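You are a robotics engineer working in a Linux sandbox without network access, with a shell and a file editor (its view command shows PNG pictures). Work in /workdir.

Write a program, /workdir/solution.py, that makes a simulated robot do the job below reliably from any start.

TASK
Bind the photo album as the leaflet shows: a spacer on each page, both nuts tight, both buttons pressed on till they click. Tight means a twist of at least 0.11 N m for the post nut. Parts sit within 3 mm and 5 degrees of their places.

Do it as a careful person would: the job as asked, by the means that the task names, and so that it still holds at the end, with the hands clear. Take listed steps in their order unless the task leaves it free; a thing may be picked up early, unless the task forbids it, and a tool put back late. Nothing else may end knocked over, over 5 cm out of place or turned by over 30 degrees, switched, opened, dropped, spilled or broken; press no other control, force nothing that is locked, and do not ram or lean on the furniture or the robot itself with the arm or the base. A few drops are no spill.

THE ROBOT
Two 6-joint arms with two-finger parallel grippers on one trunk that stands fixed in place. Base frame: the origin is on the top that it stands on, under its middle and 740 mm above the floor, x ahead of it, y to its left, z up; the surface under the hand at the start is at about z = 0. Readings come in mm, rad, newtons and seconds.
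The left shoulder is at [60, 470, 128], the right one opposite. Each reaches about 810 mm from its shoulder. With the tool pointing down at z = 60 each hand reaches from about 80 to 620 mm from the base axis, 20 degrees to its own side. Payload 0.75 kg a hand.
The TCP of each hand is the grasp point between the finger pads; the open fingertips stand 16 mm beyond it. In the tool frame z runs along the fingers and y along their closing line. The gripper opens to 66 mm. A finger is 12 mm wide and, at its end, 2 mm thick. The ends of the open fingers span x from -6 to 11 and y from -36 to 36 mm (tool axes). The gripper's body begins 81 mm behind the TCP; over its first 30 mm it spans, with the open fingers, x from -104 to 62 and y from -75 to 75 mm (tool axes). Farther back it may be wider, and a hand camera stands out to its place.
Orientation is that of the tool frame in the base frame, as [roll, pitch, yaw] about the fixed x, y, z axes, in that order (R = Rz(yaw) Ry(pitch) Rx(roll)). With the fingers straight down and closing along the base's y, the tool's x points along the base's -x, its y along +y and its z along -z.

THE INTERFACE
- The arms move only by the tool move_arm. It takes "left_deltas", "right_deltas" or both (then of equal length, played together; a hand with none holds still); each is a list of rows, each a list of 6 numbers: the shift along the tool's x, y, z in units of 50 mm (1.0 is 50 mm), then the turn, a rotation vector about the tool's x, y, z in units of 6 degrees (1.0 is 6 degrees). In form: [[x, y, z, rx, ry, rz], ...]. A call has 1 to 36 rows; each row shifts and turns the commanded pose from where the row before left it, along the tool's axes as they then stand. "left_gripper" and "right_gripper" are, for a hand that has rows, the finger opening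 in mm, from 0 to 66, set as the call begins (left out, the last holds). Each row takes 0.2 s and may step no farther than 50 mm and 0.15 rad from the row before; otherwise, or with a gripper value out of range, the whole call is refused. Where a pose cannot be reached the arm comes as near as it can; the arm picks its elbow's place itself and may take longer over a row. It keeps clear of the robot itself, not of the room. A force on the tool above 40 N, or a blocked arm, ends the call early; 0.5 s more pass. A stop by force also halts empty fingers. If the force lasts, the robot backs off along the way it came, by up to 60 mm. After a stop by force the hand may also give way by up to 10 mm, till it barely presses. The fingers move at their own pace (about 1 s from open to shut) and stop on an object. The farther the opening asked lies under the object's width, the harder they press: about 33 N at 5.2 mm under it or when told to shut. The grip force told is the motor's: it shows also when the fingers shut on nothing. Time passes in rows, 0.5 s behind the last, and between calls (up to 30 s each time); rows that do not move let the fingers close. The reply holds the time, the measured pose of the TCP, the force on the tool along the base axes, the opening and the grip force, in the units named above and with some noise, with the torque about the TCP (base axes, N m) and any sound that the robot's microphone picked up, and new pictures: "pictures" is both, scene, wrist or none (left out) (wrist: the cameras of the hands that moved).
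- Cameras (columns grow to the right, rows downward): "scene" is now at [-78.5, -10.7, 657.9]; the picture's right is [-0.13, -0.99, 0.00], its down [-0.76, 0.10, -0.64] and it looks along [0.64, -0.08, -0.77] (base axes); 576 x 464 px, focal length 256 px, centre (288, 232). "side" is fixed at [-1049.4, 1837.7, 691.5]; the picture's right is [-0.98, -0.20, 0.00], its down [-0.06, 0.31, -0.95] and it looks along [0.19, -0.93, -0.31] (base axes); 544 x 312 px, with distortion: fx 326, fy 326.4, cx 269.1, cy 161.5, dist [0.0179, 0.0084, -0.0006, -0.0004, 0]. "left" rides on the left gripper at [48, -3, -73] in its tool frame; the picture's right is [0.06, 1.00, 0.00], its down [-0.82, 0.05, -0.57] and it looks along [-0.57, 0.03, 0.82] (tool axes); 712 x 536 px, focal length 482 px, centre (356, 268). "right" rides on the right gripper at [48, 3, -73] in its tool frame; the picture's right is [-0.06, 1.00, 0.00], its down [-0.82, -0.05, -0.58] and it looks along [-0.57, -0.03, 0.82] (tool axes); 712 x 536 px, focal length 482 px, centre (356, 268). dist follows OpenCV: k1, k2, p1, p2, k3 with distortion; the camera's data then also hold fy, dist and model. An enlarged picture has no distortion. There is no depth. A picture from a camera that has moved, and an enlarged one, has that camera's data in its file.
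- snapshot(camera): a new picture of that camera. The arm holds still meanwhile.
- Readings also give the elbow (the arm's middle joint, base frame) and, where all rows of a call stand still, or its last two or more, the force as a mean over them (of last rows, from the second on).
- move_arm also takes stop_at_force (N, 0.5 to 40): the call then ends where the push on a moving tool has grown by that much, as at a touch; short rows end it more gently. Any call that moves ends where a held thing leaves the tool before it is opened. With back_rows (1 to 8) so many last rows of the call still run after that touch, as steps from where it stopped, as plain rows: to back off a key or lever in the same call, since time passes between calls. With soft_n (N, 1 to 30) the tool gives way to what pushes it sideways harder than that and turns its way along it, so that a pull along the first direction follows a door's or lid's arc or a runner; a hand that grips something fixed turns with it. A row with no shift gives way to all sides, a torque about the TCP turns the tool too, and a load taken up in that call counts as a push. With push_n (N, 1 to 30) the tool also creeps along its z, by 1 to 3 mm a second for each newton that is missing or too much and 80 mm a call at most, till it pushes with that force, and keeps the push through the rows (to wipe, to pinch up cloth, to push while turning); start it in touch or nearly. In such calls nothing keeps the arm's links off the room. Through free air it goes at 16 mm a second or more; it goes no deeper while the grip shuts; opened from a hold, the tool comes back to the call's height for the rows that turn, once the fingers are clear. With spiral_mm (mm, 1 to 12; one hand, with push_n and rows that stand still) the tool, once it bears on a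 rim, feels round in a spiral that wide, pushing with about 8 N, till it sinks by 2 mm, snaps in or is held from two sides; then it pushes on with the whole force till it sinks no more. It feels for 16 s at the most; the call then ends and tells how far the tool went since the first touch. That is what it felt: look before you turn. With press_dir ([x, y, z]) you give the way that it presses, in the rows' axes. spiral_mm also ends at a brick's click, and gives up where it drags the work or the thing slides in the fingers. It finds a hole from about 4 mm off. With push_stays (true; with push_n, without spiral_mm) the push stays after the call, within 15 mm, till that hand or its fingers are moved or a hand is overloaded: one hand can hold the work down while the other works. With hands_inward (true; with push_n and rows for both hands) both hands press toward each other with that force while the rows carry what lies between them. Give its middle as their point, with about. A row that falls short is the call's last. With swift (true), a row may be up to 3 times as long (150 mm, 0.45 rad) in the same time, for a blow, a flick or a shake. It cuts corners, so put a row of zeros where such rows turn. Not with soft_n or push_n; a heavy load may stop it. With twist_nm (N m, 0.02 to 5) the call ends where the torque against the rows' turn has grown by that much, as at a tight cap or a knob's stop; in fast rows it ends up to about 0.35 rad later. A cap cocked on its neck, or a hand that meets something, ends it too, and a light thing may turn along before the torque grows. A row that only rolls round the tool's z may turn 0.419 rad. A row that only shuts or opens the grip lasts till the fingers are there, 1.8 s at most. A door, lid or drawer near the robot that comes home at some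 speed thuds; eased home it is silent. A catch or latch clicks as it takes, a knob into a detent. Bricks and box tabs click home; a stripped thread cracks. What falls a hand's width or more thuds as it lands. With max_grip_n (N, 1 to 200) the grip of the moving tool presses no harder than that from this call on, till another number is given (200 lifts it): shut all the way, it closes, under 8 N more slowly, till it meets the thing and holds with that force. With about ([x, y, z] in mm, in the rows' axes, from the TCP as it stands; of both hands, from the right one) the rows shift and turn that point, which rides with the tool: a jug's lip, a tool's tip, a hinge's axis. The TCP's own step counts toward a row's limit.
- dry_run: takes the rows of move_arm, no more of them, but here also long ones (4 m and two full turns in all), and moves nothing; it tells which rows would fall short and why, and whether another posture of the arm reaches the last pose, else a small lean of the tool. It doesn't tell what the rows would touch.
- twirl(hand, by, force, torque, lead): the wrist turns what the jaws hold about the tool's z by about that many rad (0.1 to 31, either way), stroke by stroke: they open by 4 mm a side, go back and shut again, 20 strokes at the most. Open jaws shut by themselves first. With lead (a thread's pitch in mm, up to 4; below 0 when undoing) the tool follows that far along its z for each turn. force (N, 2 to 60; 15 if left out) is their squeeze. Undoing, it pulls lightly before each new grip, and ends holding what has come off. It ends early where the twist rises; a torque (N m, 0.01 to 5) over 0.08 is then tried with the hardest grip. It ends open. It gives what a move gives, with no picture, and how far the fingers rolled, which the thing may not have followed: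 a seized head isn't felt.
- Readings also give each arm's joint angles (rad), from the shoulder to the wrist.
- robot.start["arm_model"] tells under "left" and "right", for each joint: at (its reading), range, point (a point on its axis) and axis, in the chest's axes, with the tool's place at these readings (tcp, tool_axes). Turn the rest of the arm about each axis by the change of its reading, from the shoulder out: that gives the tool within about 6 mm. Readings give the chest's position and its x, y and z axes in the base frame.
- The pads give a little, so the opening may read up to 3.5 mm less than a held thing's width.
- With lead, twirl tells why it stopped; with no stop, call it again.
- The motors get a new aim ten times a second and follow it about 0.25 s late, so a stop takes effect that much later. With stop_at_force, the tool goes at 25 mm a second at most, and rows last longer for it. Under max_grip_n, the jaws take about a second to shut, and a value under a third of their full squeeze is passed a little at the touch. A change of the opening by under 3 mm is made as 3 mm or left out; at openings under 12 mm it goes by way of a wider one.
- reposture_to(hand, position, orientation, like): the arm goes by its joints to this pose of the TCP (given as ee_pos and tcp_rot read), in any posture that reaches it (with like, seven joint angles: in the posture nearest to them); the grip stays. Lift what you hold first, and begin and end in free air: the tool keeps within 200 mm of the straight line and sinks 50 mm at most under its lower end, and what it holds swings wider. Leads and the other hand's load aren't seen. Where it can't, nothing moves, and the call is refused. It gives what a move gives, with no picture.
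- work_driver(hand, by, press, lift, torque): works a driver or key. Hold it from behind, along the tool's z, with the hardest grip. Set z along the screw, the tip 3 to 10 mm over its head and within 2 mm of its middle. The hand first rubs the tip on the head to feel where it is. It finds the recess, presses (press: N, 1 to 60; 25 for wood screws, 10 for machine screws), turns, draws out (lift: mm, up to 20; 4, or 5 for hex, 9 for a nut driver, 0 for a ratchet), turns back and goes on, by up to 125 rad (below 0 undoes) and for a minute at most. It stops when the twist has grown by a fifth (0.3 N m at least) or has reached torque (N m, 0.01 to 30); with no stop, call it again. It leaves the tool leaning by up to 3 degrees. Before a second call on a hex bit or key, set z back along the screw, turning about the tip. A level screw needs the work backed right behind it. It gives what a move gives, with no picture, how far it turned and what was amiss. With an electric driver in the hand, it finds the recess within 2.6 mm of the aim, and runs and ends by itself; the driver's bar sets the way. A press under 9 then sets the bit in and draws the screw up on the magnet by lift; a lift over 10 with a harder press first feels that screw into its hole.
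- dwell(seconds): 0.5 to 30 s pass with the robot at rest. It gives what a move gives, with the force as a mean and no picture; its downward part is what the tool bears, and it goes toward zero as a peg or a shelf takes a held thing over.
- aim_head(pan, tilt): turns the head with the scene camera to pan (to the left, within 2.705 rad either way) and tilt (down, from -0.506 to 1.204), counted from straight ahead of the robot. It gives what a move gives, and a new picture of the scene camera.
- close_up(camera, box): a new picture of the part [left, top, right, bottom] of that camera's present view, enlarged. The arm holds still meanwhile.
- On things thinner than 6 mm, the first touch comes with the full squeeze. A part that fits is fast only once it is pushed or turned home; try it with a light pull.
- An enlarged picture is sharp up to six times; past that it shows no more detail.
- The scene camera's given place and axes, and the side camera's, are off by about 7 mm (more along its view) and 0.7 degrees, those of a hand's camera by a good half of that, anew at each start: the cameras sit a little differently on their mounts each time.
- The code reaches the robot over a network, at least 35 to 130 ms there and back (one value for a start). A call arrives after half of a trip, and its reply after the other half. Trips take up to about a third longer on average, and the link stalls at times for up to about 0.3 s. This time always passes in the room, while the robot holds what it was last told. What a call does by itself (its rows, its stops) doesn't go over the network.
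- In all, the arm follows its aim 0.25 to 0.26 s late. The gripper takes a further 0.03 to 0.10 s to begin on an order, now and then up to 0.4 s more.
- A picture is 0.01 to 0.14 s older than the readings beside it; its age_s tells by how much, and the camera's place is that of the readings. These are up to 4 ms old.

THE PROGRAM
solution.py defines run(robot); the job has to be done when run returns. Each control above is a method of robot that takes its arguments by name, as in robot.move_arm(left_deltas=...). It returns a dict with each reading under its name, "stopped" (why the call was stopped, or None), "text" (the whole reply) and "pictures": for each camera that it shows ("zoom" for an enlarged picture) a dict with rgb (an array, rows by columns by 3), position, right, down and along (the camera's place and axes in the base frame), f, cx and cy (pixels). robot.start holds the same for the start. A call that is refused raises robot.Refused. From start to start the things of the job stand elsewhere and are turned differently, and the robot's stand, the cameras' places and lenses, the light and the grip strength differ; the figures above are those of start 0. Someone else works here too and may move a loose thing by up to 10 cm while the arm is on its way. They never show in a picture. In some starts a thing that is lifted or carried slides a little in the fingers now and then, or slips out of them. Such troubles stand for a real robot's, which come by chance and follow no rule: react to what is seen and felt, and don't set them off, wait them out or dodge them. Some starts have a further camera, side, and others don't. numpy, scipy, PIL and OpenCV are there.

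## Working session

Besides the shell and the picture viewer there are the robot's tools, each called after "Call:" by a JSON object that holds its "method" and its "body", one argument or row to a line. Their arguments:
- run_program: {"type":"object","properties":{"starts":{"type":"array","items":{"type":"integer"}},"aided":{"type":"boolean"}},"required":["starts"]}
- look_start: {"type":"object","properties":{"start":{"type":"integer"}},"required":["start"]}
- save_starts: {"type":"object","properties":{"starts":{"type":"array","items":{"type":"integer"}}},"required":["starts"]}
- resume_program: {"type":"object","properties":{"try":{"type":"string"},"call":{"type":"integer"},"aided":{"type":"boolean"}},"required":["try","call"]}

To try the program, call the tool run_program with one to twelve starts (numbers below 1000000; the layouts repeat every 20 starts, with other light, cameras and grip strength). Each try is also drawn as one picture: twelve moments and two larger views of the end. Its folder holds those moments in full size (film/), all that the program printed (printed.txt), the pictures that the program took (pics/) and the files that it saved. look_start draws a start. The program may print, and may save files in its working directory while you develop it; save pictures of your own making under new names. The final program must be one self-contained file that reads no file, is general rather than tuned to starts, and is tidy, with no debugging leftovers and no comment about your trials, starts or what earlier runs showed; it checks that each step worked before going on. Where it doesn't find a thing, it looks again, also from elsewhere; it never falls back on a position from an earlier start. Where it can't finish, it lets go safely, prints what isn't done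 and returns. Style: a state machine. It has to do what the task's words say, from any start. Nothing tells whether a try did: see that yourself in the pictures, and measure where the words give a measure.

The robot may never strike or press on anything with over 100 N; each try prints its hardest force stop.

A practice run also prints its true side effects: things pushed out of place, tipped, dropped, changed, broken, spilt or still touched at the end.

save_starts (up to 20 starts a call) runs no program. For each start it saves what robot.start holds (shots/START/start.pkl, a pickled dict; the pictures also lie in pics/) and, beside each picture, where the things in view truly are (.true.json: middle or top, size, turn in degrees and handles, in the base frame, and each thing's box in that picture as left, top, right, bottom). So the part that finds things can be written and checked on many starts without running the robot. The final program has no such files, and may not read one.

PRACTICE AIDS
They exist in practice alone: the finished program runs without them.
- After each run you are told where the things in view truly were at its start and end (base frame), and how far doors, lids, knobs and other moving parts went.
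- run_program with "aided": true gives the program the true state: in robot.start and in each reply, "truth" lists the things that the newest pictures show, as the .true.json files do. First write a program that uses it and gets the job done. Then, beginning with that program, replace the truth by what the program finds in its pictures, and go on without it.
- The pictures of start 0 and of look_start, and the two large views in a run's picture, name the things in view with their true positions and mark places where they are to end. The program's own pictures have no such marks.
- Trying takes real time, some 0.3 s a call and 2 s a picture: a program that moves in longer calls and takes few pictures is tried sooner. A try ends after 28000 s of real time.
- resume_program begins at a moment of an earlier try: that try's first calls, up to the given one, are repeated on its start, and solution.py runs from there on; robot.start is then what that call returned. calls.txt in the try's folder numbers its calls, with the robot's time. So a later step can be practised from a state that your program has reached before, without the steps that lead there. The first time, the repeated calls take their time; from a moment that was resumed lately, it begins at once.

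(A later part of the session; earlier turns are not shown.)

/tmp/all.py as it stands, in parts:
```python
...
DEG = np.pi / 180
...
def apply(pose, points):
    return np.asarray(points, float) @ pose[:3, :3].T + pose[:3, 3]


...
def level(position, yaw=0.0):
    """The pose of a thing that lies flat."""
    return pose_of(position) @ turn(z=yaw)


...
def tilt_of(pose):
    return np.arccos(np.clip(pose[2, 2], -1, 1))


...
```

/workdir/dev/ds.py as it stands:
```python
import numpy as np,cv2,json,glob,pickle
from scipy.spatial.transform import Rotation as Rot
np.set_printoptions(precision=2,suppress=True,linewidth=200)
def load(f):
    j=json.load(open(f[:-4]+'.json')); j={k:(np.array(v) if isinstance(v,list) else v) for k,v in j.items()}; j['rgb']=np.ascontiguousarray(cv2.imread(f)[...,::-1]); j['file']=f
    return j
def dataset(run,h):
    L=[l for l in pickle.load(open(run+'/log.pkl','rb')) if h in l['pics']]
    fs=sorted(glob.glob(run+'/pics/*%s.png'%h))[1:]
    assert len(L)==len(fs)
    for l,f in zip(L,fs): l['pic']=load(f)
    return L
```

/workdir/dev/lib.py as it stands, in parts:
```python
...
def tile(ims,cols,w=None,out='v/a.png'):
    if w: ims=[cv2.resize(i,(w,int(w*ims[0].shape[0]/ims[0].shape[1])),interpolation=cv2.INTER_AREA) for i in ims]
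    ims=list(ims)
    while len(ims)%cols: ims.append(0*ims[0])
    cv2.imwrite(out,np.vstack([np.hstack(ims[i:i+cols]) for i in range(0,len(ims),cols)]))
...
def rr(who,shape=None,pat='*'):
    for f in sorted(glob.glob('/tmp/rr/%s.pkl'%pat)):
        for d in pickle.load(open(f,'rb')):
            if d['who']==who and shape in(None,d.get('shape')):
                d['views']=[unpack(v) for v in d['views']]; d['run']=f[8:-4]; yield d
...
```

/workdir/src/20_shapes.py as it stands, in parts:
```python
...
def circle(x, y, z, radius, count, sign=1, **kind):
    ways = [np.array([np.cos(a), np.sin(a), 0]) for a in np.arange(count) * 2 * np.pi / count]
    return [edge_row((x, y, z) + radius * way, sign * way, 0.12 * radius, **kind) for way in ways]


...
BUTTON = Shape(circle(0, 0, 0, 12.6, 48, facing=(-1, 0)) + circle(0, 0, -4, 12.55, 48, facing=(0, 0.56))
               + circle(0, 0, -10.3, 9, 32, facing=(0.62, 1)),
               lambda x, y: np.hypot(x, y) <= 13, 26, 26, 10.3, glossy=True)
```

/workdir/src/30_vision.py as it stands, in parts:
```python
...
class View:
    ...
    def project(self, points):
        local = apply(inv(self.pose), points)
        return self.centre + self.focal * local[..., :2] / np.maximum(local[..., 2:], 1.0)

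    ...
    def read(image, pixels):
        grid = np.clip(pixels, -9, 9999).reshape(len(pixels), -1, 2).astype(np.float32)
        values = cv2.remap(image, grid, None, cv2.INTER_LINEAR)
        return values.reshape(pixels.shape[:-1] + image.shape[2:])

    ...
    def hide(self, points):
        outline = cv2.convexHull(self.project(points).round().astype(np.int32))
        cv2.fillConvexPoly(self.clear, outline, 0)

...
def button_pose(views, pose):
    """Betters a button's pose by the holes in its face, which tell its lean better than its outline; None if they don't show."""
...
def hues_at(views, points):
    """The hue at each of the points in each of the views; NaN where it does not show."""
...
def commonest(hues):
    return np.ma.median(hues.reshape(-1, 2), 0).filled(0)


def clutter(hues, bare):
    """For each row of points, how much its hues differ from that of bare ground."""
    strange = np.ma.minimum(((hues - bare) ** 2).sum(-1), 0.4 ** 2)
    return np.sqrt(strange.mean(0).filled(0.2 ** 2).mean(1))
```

```bash
cd /workdir && cat dev/lib.py dev/rerun.py dev/b6.py dev/b7.py dev/ed.py dev/mock.py; ls runs | tail -15; ls /tmp/rr
```

```text
import glob,os,sys
_d=os.path.dirname(os.path.abspath(__file__))
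for _f in sorted(glob.glob(_d+'/../src/[1-8]*.py')): exec(compile(open(_f).read(),_f,'exec'))
from ds import load,dataset,pickle,json
def draw(view,shape,pose,im=None,col=(0,255,0),k=1):
    if im is None:
        im=view.rgb[...,::-1].astype('u1').copy(); im[view.clear<.5]=im[view.clear<.5]//2+np.array([60,0,0],'u1')
        if k!=1: im=cv2.resize(im,None,fx=k,fy=k,interpolation=cv2.INTER_CUBIC)
    for u in (view.project(apply(pose,shape.points))+.5)*k-.5:
        if abs(u).max()<9000: cv2.circle(im,(int(u[0]*16),int(u[1]*16)),16,col,-1,cv2.LINE_AA,4)
    return im
def tile(ims,cols,w=None,out='v/a.png'):
    if w: ims=[cv2.resize(i,(w,int(w*ims[0].shape[0]/ims[0].shape[1])),interpolation=cv2.INTER_AREA) for i in ims]
    ims=list(ims)
    while len(ims)%cols: ims.append(0*ims[0])
    cv2.imwrite(out,np.vstack([np.hstack(ims[i:i+cols]) for i in range(0,len(ims),cols)]))
def fmt(s): return np.r_[s[:3],np.degrees(s[3:])]
def unpack(d):
    v=View(dict(rgb=d['rgb'],f=d['f'],cx=d['centre'][0]+.5,cy=d['centre'][1]+.5),d['pose'],d['cast']); v.clear=d['clear'].astype('f4'); return v
def rr(who,shape=None,pat='*'):
    for f in sorted(glob.glob('/tmp/rr/%s.pkl'%pat)):
        for d in pickle.load(open(f,'rb')):
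            if d['who']==who and shape in(None,d.get('shape')):
                d['views']=[unpack(v) for v in d['views']]; d['run']=f[8:-4]; yield d
def crop(view,p,k=3,half=75,shape=None,pose=None,colour=None):
    c=view.project(np.array([p]))[0]; x0,y0=int(c[0]-half),int(c[1]-half)
    im=cv2.warpAffine(view.rgb[...,::-1].astype('u1'),np.array([[k,0,-k*x0+(k-1)/2],[0,k,-k*y0+(k-1)/2]],float),(2*half*k,2*half*k),flags=cv2.INTER_CUBIC)
    if shape is not None:
        ink=view.expected(colour) if shape.glossy else view.tone_at(apply(pose,shape.face))
        rows,px,n,found=trace_edges(view,shape,pose,ink,4)
        for r,u,ok in zip(rows,px,found):
            m=view.project(apply(pose,shape.points[r:r+1]))[0]
            for w,col in ((m,(0,255,0)),)+(((u,(255,80,0)),) if ok else ()):
                w=(w-(x0,y0)+.5)*k-.5; cv2.circle(im,(int(w[0]*16),int(w[1]*16)),22,col,-1,cv2.LINE_AA,4)
    return im
# replays a run offline; collects the arguments of chosen functions.  usage: rerun.py RUN START -> /tmp/rr/RUN_START.pkl
import sys,os,glob,pickle,types,copy,numpy as np
sys.path.insert(0,'/workdir/dev'); from ds import load
def rerun(run,s,patch):
    d='/workdir/runs/%s_start%d'%(run,s); C=pickle.load(open(d+'/calls.pkl','rb'))
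    src=open(d+'/solution.py').read().split('# ---- development wrapper')[0]
    m=types.ModuleType('m'); sys.modules['m']=m; m.D=lambda *a:None; m.fmt=lambda s:s; exec(compile(src,'sol','exec'),m.__dict__)
    fs={h:sorted(glob.glob(d+'/pics/*_%s.png'%h),key=lambda f:int(f.split('/')[-1].split('_')[0]))[1:] for h in('left','right','scene')}
    class End(BaseException): pass
    class Robot:
        class Refused(Exception): pass
        start=pickle.load(open('/workdir/shots/%d/start.pkl'%s,'rb')); i=0; last=None
        def __getattr__(z,n):
            def g(**k):
                if z.i>=len(C) or C[z.i][0]!=n or set(C[z.i][1])!=set(k): print('end',s,z.i,len(C)); raise End
                r=dict(C[z.i][2]); z.i+=1; z.last=r
                h='scene' if n=='aim_head' else k['camera'] if n=='snapshot' else [x[:-7] for x in k if x.endswith('_deltas')][0] if 'pictures' in k else None
                if h: r['pictures']={h:load(fs[h].pop(0))}
                return r
            return g
    rb=Robot(); patch(m,rb)
    try: m.run(rb)
    except End: pass
def pack(v): return dict(rgb=v.rgb.astype('u1'),pose=v.pose,cast=v.cast,f=v.focal,centre=v.centre,clear=v.clear>.5)
if __name__=='__main__':
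    run=sys.argv[1]; os.makedirs('/tmp/rr',exist_ok=True)
    for s in map(int,sys.argv[2:]):
        out=[]
        def patch(m,rb):
            bf=m.best_fit
            def best_fit(views,shape,colour,guesses,sigma,reach):
                r=bf(views,shape,colour,guesses,sigma,reach); who=sys._getframe(1).f_code.co_name
                if shape.round or who=='sight_album':
                    me=sys._getframe(1).f_locals['self']
                    out.append(dict(who=who,call=rb.i,shape=[k for k in('NUT','BUTTON','COVER','PAGE','BACK') if getattr(m,k) is shape][0],colour=colour,views=[pack(v) for v in views],pose=r.pose,support=r.support,count=r.count,truth=rb.last.get('truth'),hand=me.arm.hand,tool=me.arm.pose,guess=guesses[0] if guesses else None))
                return r
            m.best_fit=best_fit
            sw=m.Scout.sweep
            def sweep(self,offset=0.): sw(self,offset); out.append(dict(who='sweep',views=[pack(v) for v in self.views],album=self.album,cal=[a.calibration.numbers for a in self.arms]))
            m.Scout.sweep=sweep
        rerun(run,s,patch); pickle.dump(out,open('/tmp/rr/%s_%d.pkl'%(run,s),'wb'))
import pickle,re,sys,glob,numpy as np
for d in sorted(glob.glob('runs/%s_start*'%sys.argv[1])):
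    C=pickle.load(open(d+'/calls.pkl','rb')); on=False; out=[]
    for l in open(d+'/dbg.txt'):
        if '==' in l:
            on='THREAD' in l and 'button' in l
            if on: out.append('\n   '+l.split()[4])
        m=re.match(r'\[(\d+)\] +(held|holes|STALL|album) ?(.*)',l)
        if on and m:
            r=C[int(m[1])-1][2]; T=[t for t in (r.get('truth') or []) if 'button' in t['name'] and t['centre'][2]>58]
            T.sort(key=lambda t:-t['centre'][2])
            if m[2]=='held': out.append('h%s/%s t%s'%(*m[3].split()[:2],T[0]['tilt'] if T else '-'))
            elif m[2]=='album': out.append('A%s/%s'%tuple(m[3].split()[:2]))
            else: out.append(m[2]+re.sub(r' +',' ',m[3].split(']')[0]))
    print(d[-7:],' '.join(out))
from lib import *
np.set_printoptions(precision=2,suppress=True,linewidth=200)
for d in rr('examine_round','BUTTON'):
    p=button_pose(d['views'],d['pose'])
    T=[t for t in d['truth'] if 'button' in t['name'] and np.hypot(*(np.array(t['centre'][:2])-d['pose'][:2,3]))<30]
    print(d['run'],d['call'],d['colour'],len(d['views']),d['pose'][:3,3],'%.0f'%(tilt_of(d['pose'])/DEG),'->',None if p is None else (p[:3,3]-d['pose'][:3,3],round(float(p[2,3]),1),round(float(tilt_of(p)/DEG),1)),'true',T[0]['tilt'] if T else '-')
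def sub(f,*pairs):
    f='/workdir/src/'+f; s=open(f).read()
    for a,b in zip(pairs[::2],pairs[1::2]):
        assert s.count(a)==1,(s.count(a),a)
        s=s.replace(a,b)
    open(f,'w').write(s)
# crude smoke test: perfect arm, stubbed vision
import sys,pickle,random,numpy as np,io,contextlib
src=''.join(open(f).read() for f in sorted(__import__('glob').glob('/workdir/src/[1-7]*.py')))
G={'D':(print if len(sys.argv)>2 else lambda *a:None),'fmt':lambda s:s,'__name__':'m'}
import types; m=types.ModuleType('m'); sys.modules['m']=m; m.__dict__.update(G); exec(compile(src,'all.py','exec'),m.__dict__); G=m.__dict__
open('/tmp/all.py','w').write(src)
from scipy.spatial.transform import Rotation as R
st=pickle.load(open('/workdir/shots/0/start.pkl','rb')); P=float(sys.argv[1]); random.seed(int(P*1000))
class Refused(Exception): pass
class Robot:
    Refused=Refused; start=st
    def __init__(s):
        s.ch={h:G['Chain'](st,h) for h in('left','right')}; s.q={h:np.array(st[h+'_joint angles'])[G['JOINTS']] for h in s.ch}
        s.p={h:s.ch[h].forward(s.q[h])[0] for h in s.ch}; s.w={h:66. for h in s.ch}; s.n=0; s.t=0
    def reply(s,**k):
        r=dict(st,text='',stopped=None,clock=s.t); r.update(k)
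        for h in s.ch:
            q=s.ch[h].inverse(s.p[h],s.q[h]); s.q[h]=s.q[h] if q is None else q
            r[h+'_ee_pos']=s.p[h][:3,3]; r[h+'_tcp_rot']=R.from_matrix(s.p[h][:3,:3]).as_euler('xyz'); r[h+'_joint angles']=np.insert(s.q[h],2,0)
            W=B.part.shape.width if B and B.todo else 0
            r[h+'_gripper_width']=max(s.w[h],W-1); r[h+'_gripper_force']=10*(s.w[h]<W-1)*(random.random()>P/3)
        return r
    def move_arm(s,**k):
        s.n+=1; s.t+=.5
        for h in s.ch:
            for row in k.get(h+'_deltas',()):
                row=np.array(row)*G['ROW_UNITS']; s.t+=.2
                assert np.isfinite(row).all() and np.linalg.norm(row[:3])<=50 and (np.linalg.norm(row[3:])<=.15 or abs(row[5])<=.419 and not row[:5].any()),row
                pv=G['shift'](*k.get('about',())); s.p[h]=s.p[h]@pv@G['step_pose'](row)@np.linalg.inv(pv)
                q=s.ch[h].inverse(s.p[h],s.q[h]); s.q[h]=s.q[h] if q is None else q
            s.w[h]=k.get(h+'_gripper',s.w[h])
        if 'twist_nm' in k and random.random()<.4: return s.reply(stopped='torque')
        if k.get('push_n',0)>10 and random.random()<.5: return s.reply(heard='snap')
        return s.reply()
    def dry_run(s,**k): return dict(text='')
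    def aim_head(s,**k): return s.reply()
    def snapshot(s,**k): return s.reply()
B=None; rb=Robot(); B=G['Binder'](rb); lv=G['level']
homes={'PAGE':lv((352,-279,18.5),-1.55),'SPACER':lv((405,392,19.5),0),'COVER':lv((442,-278,20.5),-1.55),'NUT':lv((160,361,21)),'BUTTON':lv((305,-477,10))}
def fit(views,shape,colour,guess,sigma,reach=3):
    ok=random.random()>P
    return G['Sighting'](guess,.95*ok,100*ok,1.,colour,np.eye(6)*100)
def propose(views,shape,colour,low,high,z,yaws,most=1,least=.1,ignored=()):
    if np.max(np.array(high)-low)>450: return [next(v for k,v in homes.items() if G[k] is shape)]
    return [lv(np.r_[(np.array(low)+high)/2,z],yaws[len(yaws)//2])]
G['fit_shape']=fit; G['propose']=propose
def cal(self): self.album=lv((375,-30,22),-np.pi/2); return G['State'].SURVEY
G['Binder'].calibrate=cal
B.run(); print(rb.n,rb.t)
023_start17
023_start3
023_start8
024_start0
024_start1
024_start11
024_start13
024_start14
024_start16
024_start17
024_start19
024_start3
024_start5
024_start6
024_start8
024_0.pkl
024_1.pkl
024_11.pkl
024_13.pkl
024_14.pkl
024_16.pkl
024_3.pkl
024_6.pkl
```

```bash
cd /workdir && for s in 16 19; do echo "=== $s"; cat runs/024_start$s/printed.txt | head -20; done; ls runs/024_start16; grep -n "spacer on the yellow" runs/024_start16/dbg.txt | head -30
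```

```text
=== 16
the spacer on the yellow page, push: a place is out of the reach of the left hand
the spacer on the yellow page, push: a place is out of the reach of the left hand
the red button, press: row 2 steps farther than a row can; nothing moved
the red button, recover: row 2 steps farther than a row can; nothing moved
the red button, recover: row 2 steps farther than a row can; nothing moved
the red button, recover: row 2 steps farther than a row can; nothing moved
the red button, recover: row 2 steps farther than a row can; nothing moved
the red button, recover: row 2 steps farther than a row can; nothing moved
the red button, recover: row 2 steps farther than a row can; nothing moved
the red button, recover: row 2 steps farther than a row can; nothing moved
the red button, recover: row 2 steps farther than a row can; nothing moved
the red button, recover: row 2 steps farther than a row can; nothing moved
the red button, recover: row 2 steps farther than a row can; nothing moved
Not done: the red button, the yellow button.
=== 19
the front cover, pick: stopped in row 4 (right hand): the held thing left the tool; the commanded pose is now the measured one
the left nut, run_down: stopped in row 8 (left hand): the held thing left the tool; the commanded pose is now the measured one
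The album is bound.
calls.pkl
calls.txt
dbg.txt
film
film.png
pics
printed.txt
solution.py
195:[181] == LOCATE the spacer on the yellow page clock 341.2
196:[183] examine the spacer on the yellow page [405.5 328.   19.5] -> 0.98 94 1.0 kraft [405.25 327.38  19.61] 0.35 -0.97
197:[183] == PICK the spacer on the yellow page clock 352.5
208:[192] == THREAD the spacer on the yellow page clock 362.7
216:[199] == LOWER the spacer on the yellow page clock 372.8
227:[207] == CHECK the spacer on the yellow page clock 380.6
229:[208] == PUSH the spacer on the yellow page clock 381.9
231:[208] == RECOVER the spacer on the yellow page clock 381.9
234:[209] == CHECK the spacer on the yellow page clock 383.8
236:[210] == PUSH the spacer on the yellow page clock 385.1
238:[210] == RECOVER the spacer on the yellow page clock 385.1
241:[211] == CHECK the spacer on the yellow page clock 387.0
```

```bash
cd /workdir && sed -n 195,275p runs/024_start16/dbg.txt | cut -c1-200; python3 - <<'E'
import pickle
C=pickle.load(open('/workdir/runs/024_start16/calls.pkl','rb'))
for i in range(196,232):
    T=C[i][2].get('truth')
    if T:
        print(i+1,[(t['name'],t['centre'],t.get('tilt')) for t in T if 300<t['centre'][0]<450 and abs(t['centre'][1])<100 and t['centre'][2]>33])
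E
```

```text
[181] == LOCATE the spacer on the yellow page clock 341.2
[183] examine the spacer on the yellow page [405.5 328.   19.5] -> 0.98 94 1.0 kraft [405.25 327.38  19.61] 0.35 -0.97
[183] == PICK the spacer on the yellow page clock 352.5
[184]     sink [-0.01  0.53 21.01] [0.4 0.1 2.6]
[185]     sink [-0.05  0.5  14.23] [ 0.3 -0.4  2.5]
[186]     sink [ 0.34 -0.6   8.91] [1.7 0.4 3.1]
[187]     sink [ 0.09 -0.67  5.12] [ 0.9 -0.7  3. ]
[188]     sink [-0.   -0.32  2.24] [ 0.7 -0.7  2. ]
[189]     sink [-0.   -0.19 -0.45] [ 0.6 -1.5  2.9]
[189] down [-0.   -0.19 -0.45] [ 0.6 -1.5  2.9]
[190] shut 13.5 19.8 [-1.09  0.32 -1.92]
[190]     rise from [356.27 328.72  27.17] 47.17 [-0.7  0.1  1.7] [-3.8  -2.11 -7.49  0.49 -1.13  0.08]
[191]     rise [354.69 330.3   48.04] [-1.3  1.  -3.9]
[192] == THREAD the spacer on the yellow page clock 362.7
[194] held 0.97 73 0.96 [-0.13  0.17 -0.01  0.09  0.15 -0.36] 13.5 19.3
[195]     sink [ 0.33 -1.1  15.94] [ 5.4 -7.9  0.5]
[196]     sink [ 0.96 -0.26 11.79] [ 5.3 -6.7  2.1]
[197]     sink [0.49 0.19 5.29] [ 6.2 -8.2  1.7]
[198]     sink [-0.15  1.06 -1.75] [ 3.  -3.6 -0.9]
[199] held 0.93 70 0.81 [ 0.2   0.02  0.01 -0.68  0.09  0.02] 13.5 19.1
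[199]   holes [-0.65  0.88 -4.82 -0.33  0.89 -6.29] [ True  True] [-0.6 -0.2 -1.9]
[199] == LOWER the spacer on the yellow page clock 372.8
[200]     sink [-0.09  0.45  9.5 ] [ 2.4 -3.9  1. ]
[201]     sink [ 0.62 -0.11  9.76] [ 1.9 -2.5  1.1]
[202]     sink [ 0.75 -0.96  6.15] [ 4.4 -7.3  4.6]
[203]     sink [ 0.84 -1.07  6.19] [ 5.7 -7.   7.9]
[204]     sink [ 0.78 -1.09  6.27] [ 3.9 -6.8  6.8]
[205]     sink [ 0.76 -1.13  6.35] [-0.8 -0.4  6.8]
[206]     sink [ 0.88 -1.15  6.32] [ 4.1 -6.3 10. ]
[206] lowered [ 0.88 -1.15  6.32] [ 4.1 -6.3 10. ]
[206]     rise from [392.95  13.46  61.56] 86.56 [ 4.1 -6.3 10. ] [ -7.51   3.61 -35.41  -2.63  -3.22   0.24]
[207]     rise [392.99  13.8   97.63] [ 0.5 -0.4 -4.3]
[207] == CHECK the spacer on the yellow page clock 380.6
[208] seat 0.99 97 0.96 kraft [-0.55  0.43 17.79  1.39 -0.58 -0.18]
[208] == PUSH the spacer on the yellow page clock 381.9
[208] SETBACK a place is out of the reach of the left hand
[208] == RECOVER the spacer on the yellow page clock 381.9
[208]     rise from [392.7   27.25 124.66] 149.66 [ 0.   0.2 -3.5] [ 1.38 -0.17 14.54  1.15  1.33 -0.08]
[209]     rise [392.34  29.1  150.69] [-9.3 10.6 -4.2]
[209] == CHECK the spacer on the yellow page clock 383.8
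[210] seat 0.94 93 0.86 kraft [-0.74  0.49 17.8   2.25 -0.73 -0.12]
[210] == PUSH the spacer on the yellow page clock 385.1
[210] SETBACK a place is out of the reach of the left hand
[210] == RECOVER the spacer on the yellow page clock 385.1
[210]     rise from [392.14  28.4  125.61] 150.61 [ 10.1 -12.3   2.2] [-0.05  0.9  11.68  0.78  0.91 -0.05]
[211]     rise [392.54  28.51 152.36] [-8.1 10.7 -3.9]
[211] == CHECK the spacer on the yellow page clock 387.0
[212] seat 0.91 89 0.81 kraft [ 0.68  0.51 17.5   1.66 -0.18 -0.08]
[212] == LOCATE the green page clock 388.2
[215] examine the green page [ 261.5 -257.    18.5] -> 0.99 204 0.96 green [ 261.73 -257.7    19.83] 0.19 -90.58
[215] == PICK the green page clock 402.0
[216]     sink [ 0.07  1.1  21.12] [ 0.8 -1.3  2.5]
[217]     sink [ 0.97  0.59 14.32] [-0.3 -0.4  2.1]
[218]     sink [-0.06  0.03  9.72] [0.3 0.6 2.8]
[219]     sink [-0.24 -0.29  5.53] [1.4 0.7 3.1]
[220]     sink [0.3  0.08 3.23] [ 0.8 -0.9  2.8]
[221]     sink [0.75 0.34 0.14] [ 0.3 -0.7  2.7]
[221] down [0.75 0.34 0.14] [ 0.3 -0.7  2.7]
[222] shut 57.4 22.1 [ 0.77 -0.   -0.27]
[222]     rise from [ 261.96 -305.61   30.04] 50.04 [ 0.  -0.9  3.3] [-3.18 -4.59 -7.91  1.22 -0.92  0.05]
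[223]     rise [ 261.48 -306.44   51.9 ] [ 0.9 -2.  -3.4]
[224] == THREAD the green page clock 412.4
[226] held 0.97 166 0.81 [-0.23  0.32 -0.18  0.35  0.1   0.52] 57.4 21.8
[227]     sink [-0.96 -0.77 13.34] [0.4 1.6 1.2]
[228]     sink [0.72 0.37 7.26] [1.8 1.3 1.1]
[229]     sink [ 1.21 -0.16  6.38] [1.  0.3 2.7]
[230]     sink [ 0.02 -0.22  1.82] [-1.5 -2.2  1.1]
[231]     sink [ 0.51  0.51 -0.37] [0.8 1.5 2.3]
[232] held 0.96 165 0.77 [0.02 0.02 0.43 0.03 0.41 0.01] 57.4 22.1
[232]   holes [-0.06 -0.18 -5.4  -0.34 -0.18 -5.63] [ True  True] [2.  1.4 2.2]
[232] == LOWER the green page clock 421.9
[233]     sink [0.25 0.41 8.7 ] [0.  0.9 2.6]
[234]     sink [0.38 0.54 4.7 ] [-0.9  0.2  2.5]
[235]     sink [0.08 0.34 2.34] [-1.5 -0.2  2.3]
[236]     sink [ 0.41  0.23 -0.79] [-0.5  1.3  1.8]
[236] lowered [ 0.41  0.23 -0.79] [-0.5  1.3  1.8]
[236]     rise from [369.11 -82.29  54.54] 79.54 [-0.5  1.3  1.8] [ -2.41  -2.44 -12.49   0.9   -1.15   0.06]
[237]     rise [368.82 -83.38  76.79] [ 0.   0.9 -3.8]
[238]     rise [368.5  -83.87  81.1 ] [ 0.7 -0.2 -3.5]
[238] == CHECK the green page clock 428.4
[239] seat 0.97 202 0.96 green [-0.7  -0.01 -0.26 -0.04  0.03 -0.2 ]
197 [('album page', [376.0, -30.0, 34.0], 0), ('spacer strip', [398.0, -30.0, 62.0], 0), ('back cover', [376.0, -30.0, 39.0], 0)]
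198 [('album page', [376.0, -29.0, 34.0], 0), ('spacer strip', [398.0, -29.0, 55.0], 1), ('back cover', [375.0, -29.0, 39.0], 0)]
199 [('album page', [376.0, -29.0, 34.0], 0), ('spacer strip', [397.0, -29.0, 55.0], 1), ('back cover', [375.0, -29.0, 39.0], 0)]
200 [('album page', [376.0, -29.0, 34.0], 0), ('spacer strip', [398.0, -29.0, 55.0], 0), ('back cover', [375.0, -29.0, 39.0], 0)]
201 [('album page', [376.0, -29.0, 34.0], 0), ('spacer strip', [398.0, -30.0, 56.0], 0), ('back cover', [376.0, -30.0, 39.0], 0)]
202 [('album page', [376.0, -29.0, 34.0], 0), ('spacer strip', [398.0, -30.0, 52.0], 0), ('back cover', [376.0, -30.0, 39.0], 0)]
203 [('album page', [376.0, -30.0, 34.0], 0), ('spacer strip', [398.0, -31.0, 52.0], 0), ('back cover', [376.0, -30.0, 39.0], 0)]
204 [('album page', [376.0, -30.0, 34.0], 0), ('spacer strip', [398.0, -31.0, 52.0], 0), ('back cover', [376.0, -30.0, 39.0], 0)]
205 [('album page', [376.0, -30.0, 34.0], 0), ('spacer strip', [398.0, -31.0, 52.0], 0), ('back cover', [376.0, -30.0, 39.0], 0)]
206 [('album page', [376.0, -30.0, 34.0], 0), ('spacer strip', [398.0, -31.0, 52.0], 0), ('back cover', [376.0, -30.0, 39.0], 0)]
207 [('album page', [376.0, -30.0, 34.0], 0), ('spacer strip', [398.0, -31.0, 52.0], 0), ('back cover', [376.0, -30.0, 39.0], 0)]
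208 [('album page', [376.0, -30.0, 34.0], 0), ('spacer strip', [398.0, -31.0, 52.0], 0), ('back cover', [376.0, -30.0, 39.0], 0)]
209 [('album page', [376.0, -30.0, 34.0], 0), ('spacer strip', [398.0, -31.0, 52.0], 0), ('back cover', [376.0, -30.0, 39.0], 0)]
210 [('album page', [376.0, -30.0, 34.0], 0), ('spacer strip', [398.0, -31.0, 52.0], 0), ('back cover', [376.0, -30.0, 39.0], 0)]
211 [('album page', [376.0, -30.0, 34.0], 0), ('spacer strip', [398.0, -31.0, 52.0], 0), ('back cover', [376.0, -30.0, 39.0], 0)]
212 [('album page', [376.0, -30.0, 34.0], 0), ('spacer strip', [398.0, -31.0, 52.0], 0), ('back cover', [376.0, -30.0, 39.0], 0)]
213 [('album page', [376.0, -30.0, 34.0], 0), ('spacer strip', [398.0, -31.0, 52.0], 0)]
214 [('album page', [376.0, -30.0, 34.0], 0), ('spacer strip', [398.0, -31.0, 52.0], 0)]
215 [('album page', [376.0, -30.0, 34.0], 0), ('spacer strip', [398.0, -31.0, 52.0], 0)]
216 [('album page', [376.0, -30.0, 34.0], 0), ('spacer strip', [398.0, -31.0, 52.0], 0)]
217 [('album page', [376.0, -30.0, 34.0], 0), ('spacer strip', [398.0, -31.0, 52.0], 0)]
218 [('album page', [376.0, -30.0, 34.0], 0), ('spacer strip', [398.0, -31.0, 52.0], 0)]
219 [('album page', [376.0, -30.0, 34.0], 0), ('spacer strip', [398.0, -31.0, 52.0], 0)]
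220 [('album page', [376.0, -30.0, 34.0], 0), ('spacer strip', [398.0, -31.0, 52.0], 0)]
221 [('album page', [376.0, -30.0, 34.0], 0), ('spacer strip', [398.0, -31.0, 52.0], 0)]
222 [('album page', [376.0, -30.0, 34.0], 0), ('spacer strip', [398.0, -31.0, 52.0], 0)]
223 [('album page', [376.0, -30.0, 34.0], 0), ('spacer strip', [398.0, -31.0, 52.0], 0)]
224 [('album page', [376.0, -30.0, 34.0], 0), ('spacer strip', [398.0, -31.0, 52.0], 0)]
225 [('album page', [376.0, -30.0, 34.0], 0), ('spacer strip', [398.0, -31.0, 52.0], 0), ('album page', [375.0, -30.0, 93.0], 1), ('back cover', [376.0, -30.0, 39.0], 0)]
226 [('album page', [376.0, -30.0, 34.0], 0), ('spacer strip', [398.0, -31.0, 52.0], 0), ('album page', [376.0, -29.0, 79.0], 0), ('back cover', [376.0, -30.0, 39.0], 0)]
227 [('album page', [376.0, -30.0, 34.0], 0), ('spacer strip', [398.0, -31.0, 52.0], 0), ('album page', [375.0, -31.0, 71.0], 0), ('back cover', [376.0, -30.0, 39.0], 0)]
228 [('album page', [376.0, -30.0, 34.0], 0), ('spacer strip', [398.0, -31.0, 52.0], 0), ('album page', [377.0, -30.0, 65.0], 0), ('back cover', [376.0, -30.0, 39.0], 0)]
229 [('album page', [376.0, -30.0, 34.0], 0), ('spacer strip', [398.0, -31.0, 52.0], 0), ('album page', [377.0, -30.0, 64.0], 0), ('back cover', [376.0, -30.0, 39.0], 0)]
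230 [('album page', [376.0, -30.0, 34.0], 0), ('spacer strip', [398.0, -31.0, 52.0], 5), ('album page', [376.0, -30.0, 60.0], 0), ('back cover', [376.0, -30.0, 39.0], 0)]
231 [('album page', [376.0, -30.0, 34.0], 0), ('spacer strip', [397.0, -30.0, 35.0], 0), ('album page', [376.0, -30.0, 58.0], 0), ('back cover', [376.0, -30.0, 39.0], 0)]
232 [('album page', [376.0, -30.0, 34.0], 0), ('spacer strip', [397.0, -30.0, 35.0], 0), ('album page', [376.0, -30.0, 57.0], 0), ('back cover', [376.0, -30.0, 39.0], 0)]
```

```bash
cd /workdir && grep -n -A28 "RUN_DOWN the left nut" runs/024_start19/dbg.txt | cut -c1-200 | head -150
```

```text
436:[378] == RUN_DOWN the left nut clock 633.7
437-[378]     rise from [408.46  25.49  75.29] 87.0 [  8.1 -10.4   1.2] [-1.18  1.37 -4.9  -0.35 -0.45 -0.06]
438-[379]     rise [407.5   25.45  91.16] [-2.3  1.8 -2.7]
439-[382]     sink [0.67 0.11 9.31] [  9.  -11.    0.6]
440-[383]     sink [ 0.27 -0.65  6.77] [  6.2 -10.2   1.1]
441-[384]     sink [-0.67  1.13  3.16] [ 6.  -7.2 -0.9]
442-[385]     sink [ 0.03  0.06 -0.03] [  6.3 -10.7   0.3]
443-[385]   regrip [ 0.03  0.06 -0.03] 0.37 [  6.3 -10.7   0.3]
444-[387]   turned -2.73 0.11 [-0.09, -0.01, 0.11] 18.7 27.2 [  1.6    0.43 -11.62]
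445-[387]     rise from [406.73  29.57  68.34] 86.96 [ 1.7 -3.5  5. ] [  5.44   0.53 -21.54  -0.98   2.28  -0.21]
446-[388]     rise [407.7   27.78  93.36] [-0.6 -1.7 -3.4]
447-[391]     sink [ 1.69 -1.72 25.63] [-0.4  0.1  1. ]
448-[392]     sink [-0.21 -0.05 17.31] [ 1.  -2.4  1.9]
449-[393]     sink [ 0.46 -0.37 11.8 ] [ 1.1 -1.3  2.6]
450-[394]     sink [ 0.6  -0.09  7.51] [ 0.4 -1.8  1.6]
451-[395]     sink [0.2  0.96 2.4 ] [ 2.  -3.   3.7]
452-[396]     sink [0.22 0.46 0.61] [ 1.  -1.8  3. ]
453-[396]   regrip [0.22 0.46 0.61] 0.44 [ 1.  -1.8  3. ]
454-[398]   turned -2.73 0.11 [0.02, 0.15, 0.11] 18.7 27.0 [ 0.98  0.26 -9.86]
455-[398]     rise from [406.43  29.35  70.15] 87.01 [ 5.1 -8.2  5.5] [  5.13   0.81 -20.04  -0.94   2.19  -0.17]
456-[399]     rise [406.42  28.61  92.37] [-0.2 -0.5 -2.8]
457-[402]     sink [ 0.83 -0.29 14.07] [ 0.7 -1.8  2.9]
458-[403]     sink [ 0.76 -0.08  7.47] [ 0.9 -1.9  1.7]
459-[404]     sink [0.14 0.55 4.18] [ 1.5 -2.1  2.3]
460-[405]     sink [ 0.69 -0.07  2.87] [ 1.7 -0.5  2.5]
461-[406]     sink [-0.79 -0.86  0.38] [ 0.5 -1.5  3. ]
462-[406]   regrip [-0.79 -0.86  0.38] 0.49 [ 0.5 -1.5  3. ]
463-[408]   turned -2.73 0.11 [-0.05, 0.14, 0.06] 18.7 27.0 [ 1.03  0.14 -8.69]
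464-[408]     rise from [406.51  29.15  71.33] 87.02 [ 4.9 -7.   6.9] [  5.82   0.72 -24.75  -1.15   2.69  -0.21]
--
514:[458] == RUN_DOWN the left nut clock 778.6
515-[458]     rise from [409.53  31.34  69.67] 86.95 [-4.8  6.2  5.5] [  1.21  -6.36 -28.66   2.75   1.58  -0.25]
516-[459]     rise [410.33  32.84  91.67] [ 0.9 -0.1 -3.7]
517-[462]     sink [ 0.84 -2.6   9.17] [-2.4  5.5  0.2]
518-[463]     sink [ 1.13 -2.82  7.78] [-0.7 -0.2  1.5]
519-[464]     sink [0.19 0.63 2.36] [ 1.6 -0.8  1.6]
520-[465]     sink [0.33 0.12 2.05] [ 1.4 -1.1  2. ]
521-[466]     sink [ 0.34 -0.17 -1.25] [ 0.8 -0.9  2.5]
522-[466]   regrip [ 0.34 -0.17 -1.25] 0.22 [ 0.8 -0.9  2.5]
523-[468]   reply move_arm {'stopped': 'stopped in row 2 (left hand): the torque grew by the amount asked; the commanded pose is now the measured one', 'stopped in row 2 (left hand)': 'the torque grew
524-[468]   turned 2.67 0.11 [-0.1, -0.18, -0.22] 18.7 27.2 [  0.39   1.54 -11.64]
525-[468] == TIGHTEN the left nut clock 788.9
526-[468]     rise from [407.64  31.61  68.39] 87.03 [-6.2  9.  -4.1] [-1.31  0.49 -2.26 -0.05 -0.09 -0.01]
527-[469]     rise [405.58  34.28  81.3 ] [-1.6  2.1 -2.9]
528-[470]     rise [405.86  33.88  89.89] [-1.7  2.1 -3.2]
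529-[473]     sink [ 0.61 -0.7  12.03] [ 6.5 -8.7  1.8]
530-[474]     sink [ 0.4  -0.51  8.43] [ 4.  -5.6 -0.3]
531-[475]     sink [ 0.51 -0.85  6.46] [ 6.  -7.9  1. ]
532-[476]     sink [-0.32 -0.08  1.36] [ 7.2 -8.3  1.8]
533-[476]   regrip [-0.32 -0.08  1.36] 0.39 [ 7.2 -8.3  1.8]
534-[478]   turned 2.1 0.17 [-0.05, 0.19, 0.3] 18.9 26.8 [ 0.61 -0.75 -7.39]
535:[478] == RUN_DOWN the left nut clock 804.9
536-[478]     rise from [409.07  29.61  72.57] 86.96 [0.2 0.9 3.6] [  0.96  -4.15 -19.72   1.9    1.08  -0.15]
537-[479]     rise [408.58  29.46  87.49] [-0.4 -0.2 -4.1]
538-[481]     sink [ 1.96 -2.13 14.88] [  8.3 -10.3   0.3]
539-[482]     sink [-0.11 -0.24  9.09] [ 5.  -6.1 -0.3]
540-[483]     sink [-0.62 -0.57  6.33] [ 2.8 -3.6 -1.4]
541-[484]     sink [ 0.59 -0.55  4.86] [ 6.7 -9.3  0.6]
542-[485]     sink [-0.64  1.17 -0.67] [  6.7 -11.5  -0.3]
543-[485]   regrip [-0.64  1.17 -0.67] 0.68 [  6.7 -11.5  -0.3]
544-[487]   reply move_arm {'stopped': 'stopped in row 8 (left hand): the held thing left the tool; the commanded pose is now the measured one', 'stopped in row 8 (left hand)': 'the held thing left th
545-[487]   turned 0.9 0.11 [0.07, 0.07, -0.05] 0.0 21.2 [13.59  1.46 -3.13]
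546-[487] SETBACK stopped in row 8 (left hand): the held thing left the tool; the commanded pose is now the measured one
547-[487] == RECOVER the left nut clock 817.2
548-[487]     rise from [423.06  30.    76.93] 101.93 [ 4.6 -4.8  0.4] [-1.54 -1.22 -6.3   0.51 -0.42 -0.06]
549-[488]     rise [422.61  31.59 100.74] [-1.7  3.1 -4. ]
550-[489]     rise [422.    32.28 102.95] [-2.3  2.2 -3. ]
551-[489] == CHECK the left nut clock 819.9
552-[490] seat 0.84 52 1.0 yellow [-1.36 -1.48  2.52  0.61  0.15 -0.  ]
553:[490] == RUN_DOWN the left nut clock 823.8
554-[490]     rise from [408.33  41.51  90.98] 90.98 [ 6.3 -8.4  0.5] [-0.82  0.98 -3.61 -0.24 -0.31 -0.05]
555-[491]     rise [406.22  42.5   92.35] [ 0.2  0.8 -4.4]
556-[494]     sink [ 1.06 -1.83 15.96] [-0.8  1.   1.5]
557-[495]     sink [ 0.39 -1.17  7.04] [ 3.2 -3.9  0.8]
558-[496]     sink [-0.11  0.03  5.7 ] [ 1.6 -1.7  2.8]
559-[497]     sink [-0.01  0.06  3.69] [-0.1  2.4  1.4]
560-[498]     sink [ 0.21 -0.36  2.2 ] [ 0.9 -1.2  2.5]
561-[499]     sink [ 0.75 -0.55 -0.92] [ 1.  -1.1  2.6]
562-[499]   regrip [ 0.75 -0.55 -0.92] 0.19 [ 1.  -1.1  2.6]
563-[501]   reply move_arm {'stopped': 'stopped in row 3 (left hand): the torque grew by the amount asked; the commanded pose is now the measured one', 'stopped in row 3 (left hand)': 'the torque grew
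564-[501]   turned 2.65 0.11 [-0.08, -0.03, -0.19] 18.9 27.4 [ -0.15   0.61 -12.88]
565-[501] == TIGHTEN the left nut clock 836.5
566-[501]     rise from [407.03  30.78  67.13] 87.01 [-3.3  6.3 -1.1] [ 0.31 -0.91 -9.03  0.37  0.69 -0.07]
567-[502]     rise [406.15  31.63  85.04] [ 0.6 -0.2 -3. ]
568-[503]     rise [405.84  32.41  88.96] [ 0.  -0.6 -3.3]
569-[505]     sink [ 2.05 -2.01 19.47] [ 6.8 -8.1  1.3]
570-[506]     sink [-0.48 -0.64 10.94] [  6.8 -10.3   0.4]
571-[507]     sink [-0.57 -0.54  7.44] [ 7.1 -8.4  0.4]
572-[508]     sink [ 0.45 -0.2   5.27] [ 7.  -8.7  0. ]
573-[509]     sink [-0.24  0.97  0.44] [ 4.2 -4.7 -1.3]
574-[509]   regrip [-0.24  0.97  0.44] 0.28 [ 4.2 -4.7 -1.3]
575-[511]   reply move_arm {'stopped': 'stopped in row 6 (left hand): the torque grew by the amount asked; the commanded pose is now the measured one', 'stopped in row 6 (left hand)': 'the torque grew
576-[511]   turned 2.57 0.13 [0.11, 0.07, -0.14] 18.9 26.4 [ 0.96  0.59 -6.53]
577-[511]     rise from [408.15  31.07  73.43] 93.43 [ 2.3 -2.1  1.6] [  1.78  -2.19 -11.81   0.71   1.07  -0.11]
578-[512]     rise [407.44  31.31  93.36] [ 0.5 -0.3 -3.3]
579-[512] == CHECK the left nut clock 850.4
580-[513] seat 0.81 51 1.0 yellow [ 0.04  0.76 -0.99 -0.07  0.12  0.  ]
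581-[513] == LOCATE the right nut clock 857.4
```

```bash
cd /workdir && python3 - <<'E'
import re,glob
for d in sorted(glob.glob('runs/024_start*')):
    out=[]
    for l in open(d+'/dbg.txt'):
        if '== THREAD the' in l and 'nut' in l: out.append('\n   ')
        m=re.search(r'turned (\S+) (\S+) \[\S+ \S+ (\S+)\] (\S+) (\S+)',l)
        if m: out.append(('%s' %m[3]) if float(m[1])<-2.6 else '<%s@%s:%s>'%(m[2],m[1],m[3]))
    print(d[9:],' '.join(out))
E
grep -c STALL runs/024_start*/dbg.txt; grep -h "PUSH" runs/024_start*/dbg.txt | wc -l
```

```text
start0 
    0.11 0.09 0.12 0.08 0.09 0.13 <0.11@-2.53:-0.27> <0.17@2.28:-0.23> 
    0.08 0.12 0.1 0.08 0.1 0.05 -0.24 <0.17@2.65:-0.08>
start1 
    0.12 0.08 0.11 0.08 0.1 0.1 <0.11@-2.44:-0.22> <0.17@2.58:-0.22> 
    0.12 0.08 0.08 0.13 0.11 0.08 0.23 <0.11@2.64:-0.29> <0.17@2.11:0.19> <0.11@2.49:-0.25> <0.17@2.39:-0.19>
start11 
    0.08 0.1 0.06 0.09 0.11 0.09 -0.08 <0.17@2.31:-0.21> 
    0.11 0.14 0.1 0.11 0.14 0.11 0.32 <0.11@2.14:-0.21> <0.17@2.55:-0.21>
start13 
    0.04 0.1 0.09 0.07 0.06 0.05 <0.11@-2.25:-0.2> <0.17@2.1:0.29> <0.11@2.7:-0.21> <0.17@2.09:0.26> <0.11@2.61:-0.18> <0.13@2.74:-0.25> 
    0.07 0.05 0.12 0.11 0.1 0.09 -0.27 <0.17@2.68:-0.19>
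start14 
    0.08 0.11 0.12 0.11 0.11 0.07 <0.11@-2.59:-0.28> <0.17@2.72:-0.15> 
    0.07 0.1 0.08 0.12 0.08 0.11 -0.21 <0.17@2.39:-0.15>
start16 
    0.07 0.14 0.05 <0.11@0.47:-0.19> <0.17@2.1:0.1> 0.08 0.09 0.11 <0.11@0.57:-0.26> <0.17@2.1:0.3> <0.11@2.13:-0.23> <0.13@2.1:0.36> <0.11@2.55:-0.29> <0.13@2.1:0.36> <0.11@2.14:-0.22> <0.13@2.74:-0.3> 
    0.03 0.1 0.08 0.08 0.08 0.04 <0.11@-2.52:-0.25> <0.17@2.67:-0.08>
start17 
    0.1 0.09 0.07 0.09 0.1 0.08 <0.11@-2.39:-0.21> <0.17@2.09:0.21> <0.11@2.63:-0.22> <0.17@2.35:-0.16> 
    0.1 0.12 0.09 0.07 0.04 0.12 <0.11@-2.42:-0.23> <0.17@2.09:0.29> <0.11@2.66:-0.19> <0.17@2.1:0.24> <0.11@2.66:-0.18> <0.13@2.09:0.24> <0.11@2.65:-0.19> <0.13@2.53:-0.19>
start19 
    0.11 0.11 0.06 0.11 0.1 0.07 <0.11@-2.6:-0.18> <0.17@2.11:0.24> <0.11@2.67:-0.22> <0.17@2.1:0.3> <0.11@0.9:-0.05> <0.11@2.65:-0.19> <0.13@2.57:-0.14> 
    0.09 0.13 0.1 0.09 0.07 0.13 <0.11@-2.56:-0.22> <0.17@2.11:0.25> <0.11@1.18:-0.19> <0.17@2.7:-0.2>
start3 
    0.05 0.08 0.04 0.13 0.07 0.08 <0.11@-2.35:-0.22> <0.17@2.6:-0.17> 
    0.11 0.09 0.15 0.11 0.12 0.07 -0.2 <0.17@2.74:-0.21>
start5 
    0.09 0.07 0.05 0.1 0.09 0.07 <0.11@-2.56:-0.13> <0.17@2.1:0.3> <0.11@2.16:-0.17> <0.17@2.1:0.29> <0.11@1.0:-0.34> <0.13@2.09:0.22> <0.11@0.6:-0.27> <0.13@2.09:0.19> <0.11@2.7:-0.2> <0.13@2.57:-0.17> 
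    0.07 0.06 0.03 0.06 0.08 0.06 <0.11@-2.49:-0.23> <0.17@2.09:0.26> <0.11@-0.49:-0.25> <0.17@2.6:-0.16>
start6 
    0.08 0.1 0.11 0.1 0.07 0.09 <0.11@-2.6:-0.26> <0.17@2.1:0.25> <0.11@2.68:-0.31> <0.17@2.1:0.24> <0.11@2.59:-0.22> <0.13@2.73:-0.19>
start8 
    0.08 0.07 0.07 0.06 0.1 0.05 <0.11@-2.42:-0.28> <0.17@2.5:-0.15> 
    0.13 0.12 0.1 0.14 0.06 0.08 -0.26 <0.17@2.1:0.29> <0.11@2.69:-0.26> <0.17@2.54:-0.16>
runs/024_start0/dbg.txt:2
runs/024_start1/dbg.txt:1
runs/024_start11/dbg.txt:1
runs/024_start13/dbg.txt:2
runs/024_start14/dbg.txt:2
runs/024_start16/dbg.txt:0
runs/024_start17/dbg.txt:1
runs/024_start19/dbg.txt:0
runs/024_start3/dbg.txt:1
runs/024_start5/dbg.txt:1
runs/024_start6/dbg.txt:0
runs/024_start8/dbg.txt:1
8
```

```bash
cd /workdir && python3 - <<'E'
import json,glob
for s in (0,6):
    T={}
    for f in glob.glob('shots/%d/pics/*.true.json'%s):
        d=json.load(open(f))
        d=d if isinstance(d,list) else d.get('things',d)
        for t in d: T[(t['name'],tuple(t.get('centre',t.get('top',()))))]=t
    for k,t in T.items():
        if not any(w in k[0] for w in('page','spacer')): print(s,{a:b for a,b in t.items() if a!='box'})
E
ls /tmp/rr
```

```text
0 {'name': 'front cover', 'centre': [442.0, -278.0, 21.0], 'size': [170.0, 58.0, 10.0], 'yaw': -89.0, 'tilt': 0, 'foot_top_z': [17.0, 26.0]}
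0 {'name': 'post nut', 'centre': [292.0, 370.0, 14.0], 'size': [20.0, 20.0, 13.0], 'yaw': -90.0, 'tilt': 0, 'foot_top_z': [8.0, 21.0]}
0 {'name': 'post nut', 'centre': [163.0, 148.0, 7.0], 'size': [20.0, 20.0, 13.0], 'yaw': -20.0, 'tilt': 0, 'foot_top_z': [0.0, 13.0]}
0 {'name': 'snap button', 'centre': [305.0, -477.0, 6.0], 'size': [26.0, 26.0, 11.0], 'yaw': -11.0, 'tilt': 5, 'foot_top_z': [-1.0, 13.0]}
0 {'name': 'snap button', 'centre': [174.0, -208.0, 6.0], 'size': [26.0, 26.0, 11.0], 'yaw': -5.0, 'tilt': 0, 'foot_top_z': [0.0, 11.0]}
0 {'name': 'back cover', 'centre': [375.0, -30.0, 39.0], 'size': [170.0, 58.0, 42.0], 'yaw': -90.0, 'tilt': 0, 'foot_top_z': [18.0, 60.0]}
6 {'name': 'front cover', 'centre': [395.0, -253.0, 21.0], 'size': [170.0, 58.0, 10.0], 'yaw': -86.0, 'tilt': 0, 'foot_top_z': [17.0, 26.0]}
6 {'name': 'post nut', 'centre': [243.0, 443.0, 14.0], 'size': [20.0, 20.0, 13.0], 'yaw': 73.0, 'tilt': 0, 'foot_top_z': [8.0, 21.0]}
6 {'name': 'post nut', 'centre': [158.0, 366.0, 7.0], 'size': [20.0, 20.0, 13.0], 'yaw': 56.0, 'tilt': 0, 'foot_top_z': [0.0, 13.0]}
6 {'name': 'snap button', 'centre': [248.0, -402.0, 13.0], 'size': [26.0, 26.0, 11.0], 'yaw': -86.0, 'tilt': 0, 'foot_top_z': [8.0, 19.0]}
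6 {'name': 'snap button', 'centre': [108.0, -173.0, 6.0], 'size': [26.0, 26.0, 11.0], 'yaw': 85.0, 'tilt': 0, 'foot_top_z': [0.0, 11.0]}
6 {'name': 'back cover', 'centre': [325.0, 20.0, 39.0], 'size': [170.0, 58.0, 42.0], 'yaw': -90.0, 'tilt': 0, 'foot_top_z': [18.0, 60.0]}
024_0.pkl
024_1.pkl
024_11.pkl
024_13.pkl
024_14.pkl
024_16.pkl
024_3.pkl
024_6.pkl
```

```bash
cd /workdir && export OMP_NUM_THREADS=1 && cat > dev/c1.py <<'E'
from lib import *
np.set_printoptions(precision=2,suppress=True,linewidth=200)
import sys
ims=[]
for f in sorted(glob.glob('/tmp/rr/024_*.pkl')):
    pat=f[8:-4]
    sw=next(rr('sweep',None,pat))
    grid=np.stack(np.meshgrid(np.arange(20,510,10.),np.arange(-560,560,10.),[0],indexing='ij'),-1)[:,:,0]
    bare=commonest(hues_at(sw['views'],grid))
    seen=[]
    for d in rr('examine_round',None,pat):
        shape=globals()[d['shape']]; place=d['pose']
        if d['support']<.7 or any(norm(place[:2,3]-p)<8 for p in seen): continue
        seen.append(place[:2,3])
        if shape is BUTTON:
            p=button_pose(d['views'],place); place=place if p is None else p
        views=d['views']
        for v in views: v.hide(apply(place,shape.points))
        bottom=place[2,3]-shape.height
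        if bottom>5 or tilt_of(place)>8*DEG: continue
        g=np.stack(np.meshgrid(np.arange(40,-40,-.4),np.arange(40,-40,-.4),[0],indexing='ij'),-1)[:,:,0]+np.r_[place[:2,3],bottom+4]
        h=hues_at(views,g)
        st=np.sqrt(np.ma.minimum(((h-bare)**2).sum(-1),.16).mean(0).filled(.04))
        rgb=np.mean([v.read(v.rgb,v.project(g)) for v in views],0)[...,::-1].astype('u1').copy()
        m=cv2.cvtColor((st/.4*255).astype('u1'),cv2.COLOR_GRAY2BGR)
        patch = [(x, side * (shape.width / 2 + y), 0) for x in range(-9, 10, 3) for y in range(4, 13, 2) for side in (1, -1)]
        yaws=np.arange(0,np.pi,.15)
        ground=np.array([apply(level(np.r_[place[:2,3],bottom+4],y),patch) for y in yaws])
        c=clutter(hues_at(views,ground),bare)
        for q in ground[c.argmin()]:
            cv2.circle(rgb,(int((40-(q[1]-place[1,3]))/.4),int((40-(q[0]-place[0,3]))/.4)),1,(0,255,0),-1)
        cv2.putText(rgb,'%s %.2f %.2f'%(pat[4:],c.min(),c.max()),(2,14),0,.5,(255,255,255),1)
        ims+= [rgb,m]
        print(pat,d['shape'],place[:3,3],bare,c.min().round(3),c.max().round(3))
tile(ims,8)
E
PYTHONPATH=dev python3 dev/c1.py
```

```text
Traceback (most recent call last):
  File "/workdir/dev/c1.py", line 1, in <module>
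    from lib import *
  File "/workdir/dev/lib.py", line 3, in <module>
    for _f in sorted(glob.glob(_d+'/../src/[1-8]*.py')): exec(compile(open(_f).read(),_f,'exec'))
                                                         ~~~~^^^^^^^^^^^^^^^^^^^^^^^^^^^^^^^^^^^^
  File "/workdir/dev/../src/10_geom.py", line 9, in <module>
    import cv2
ModuleNotFoundError: No module named 'cv2'
```

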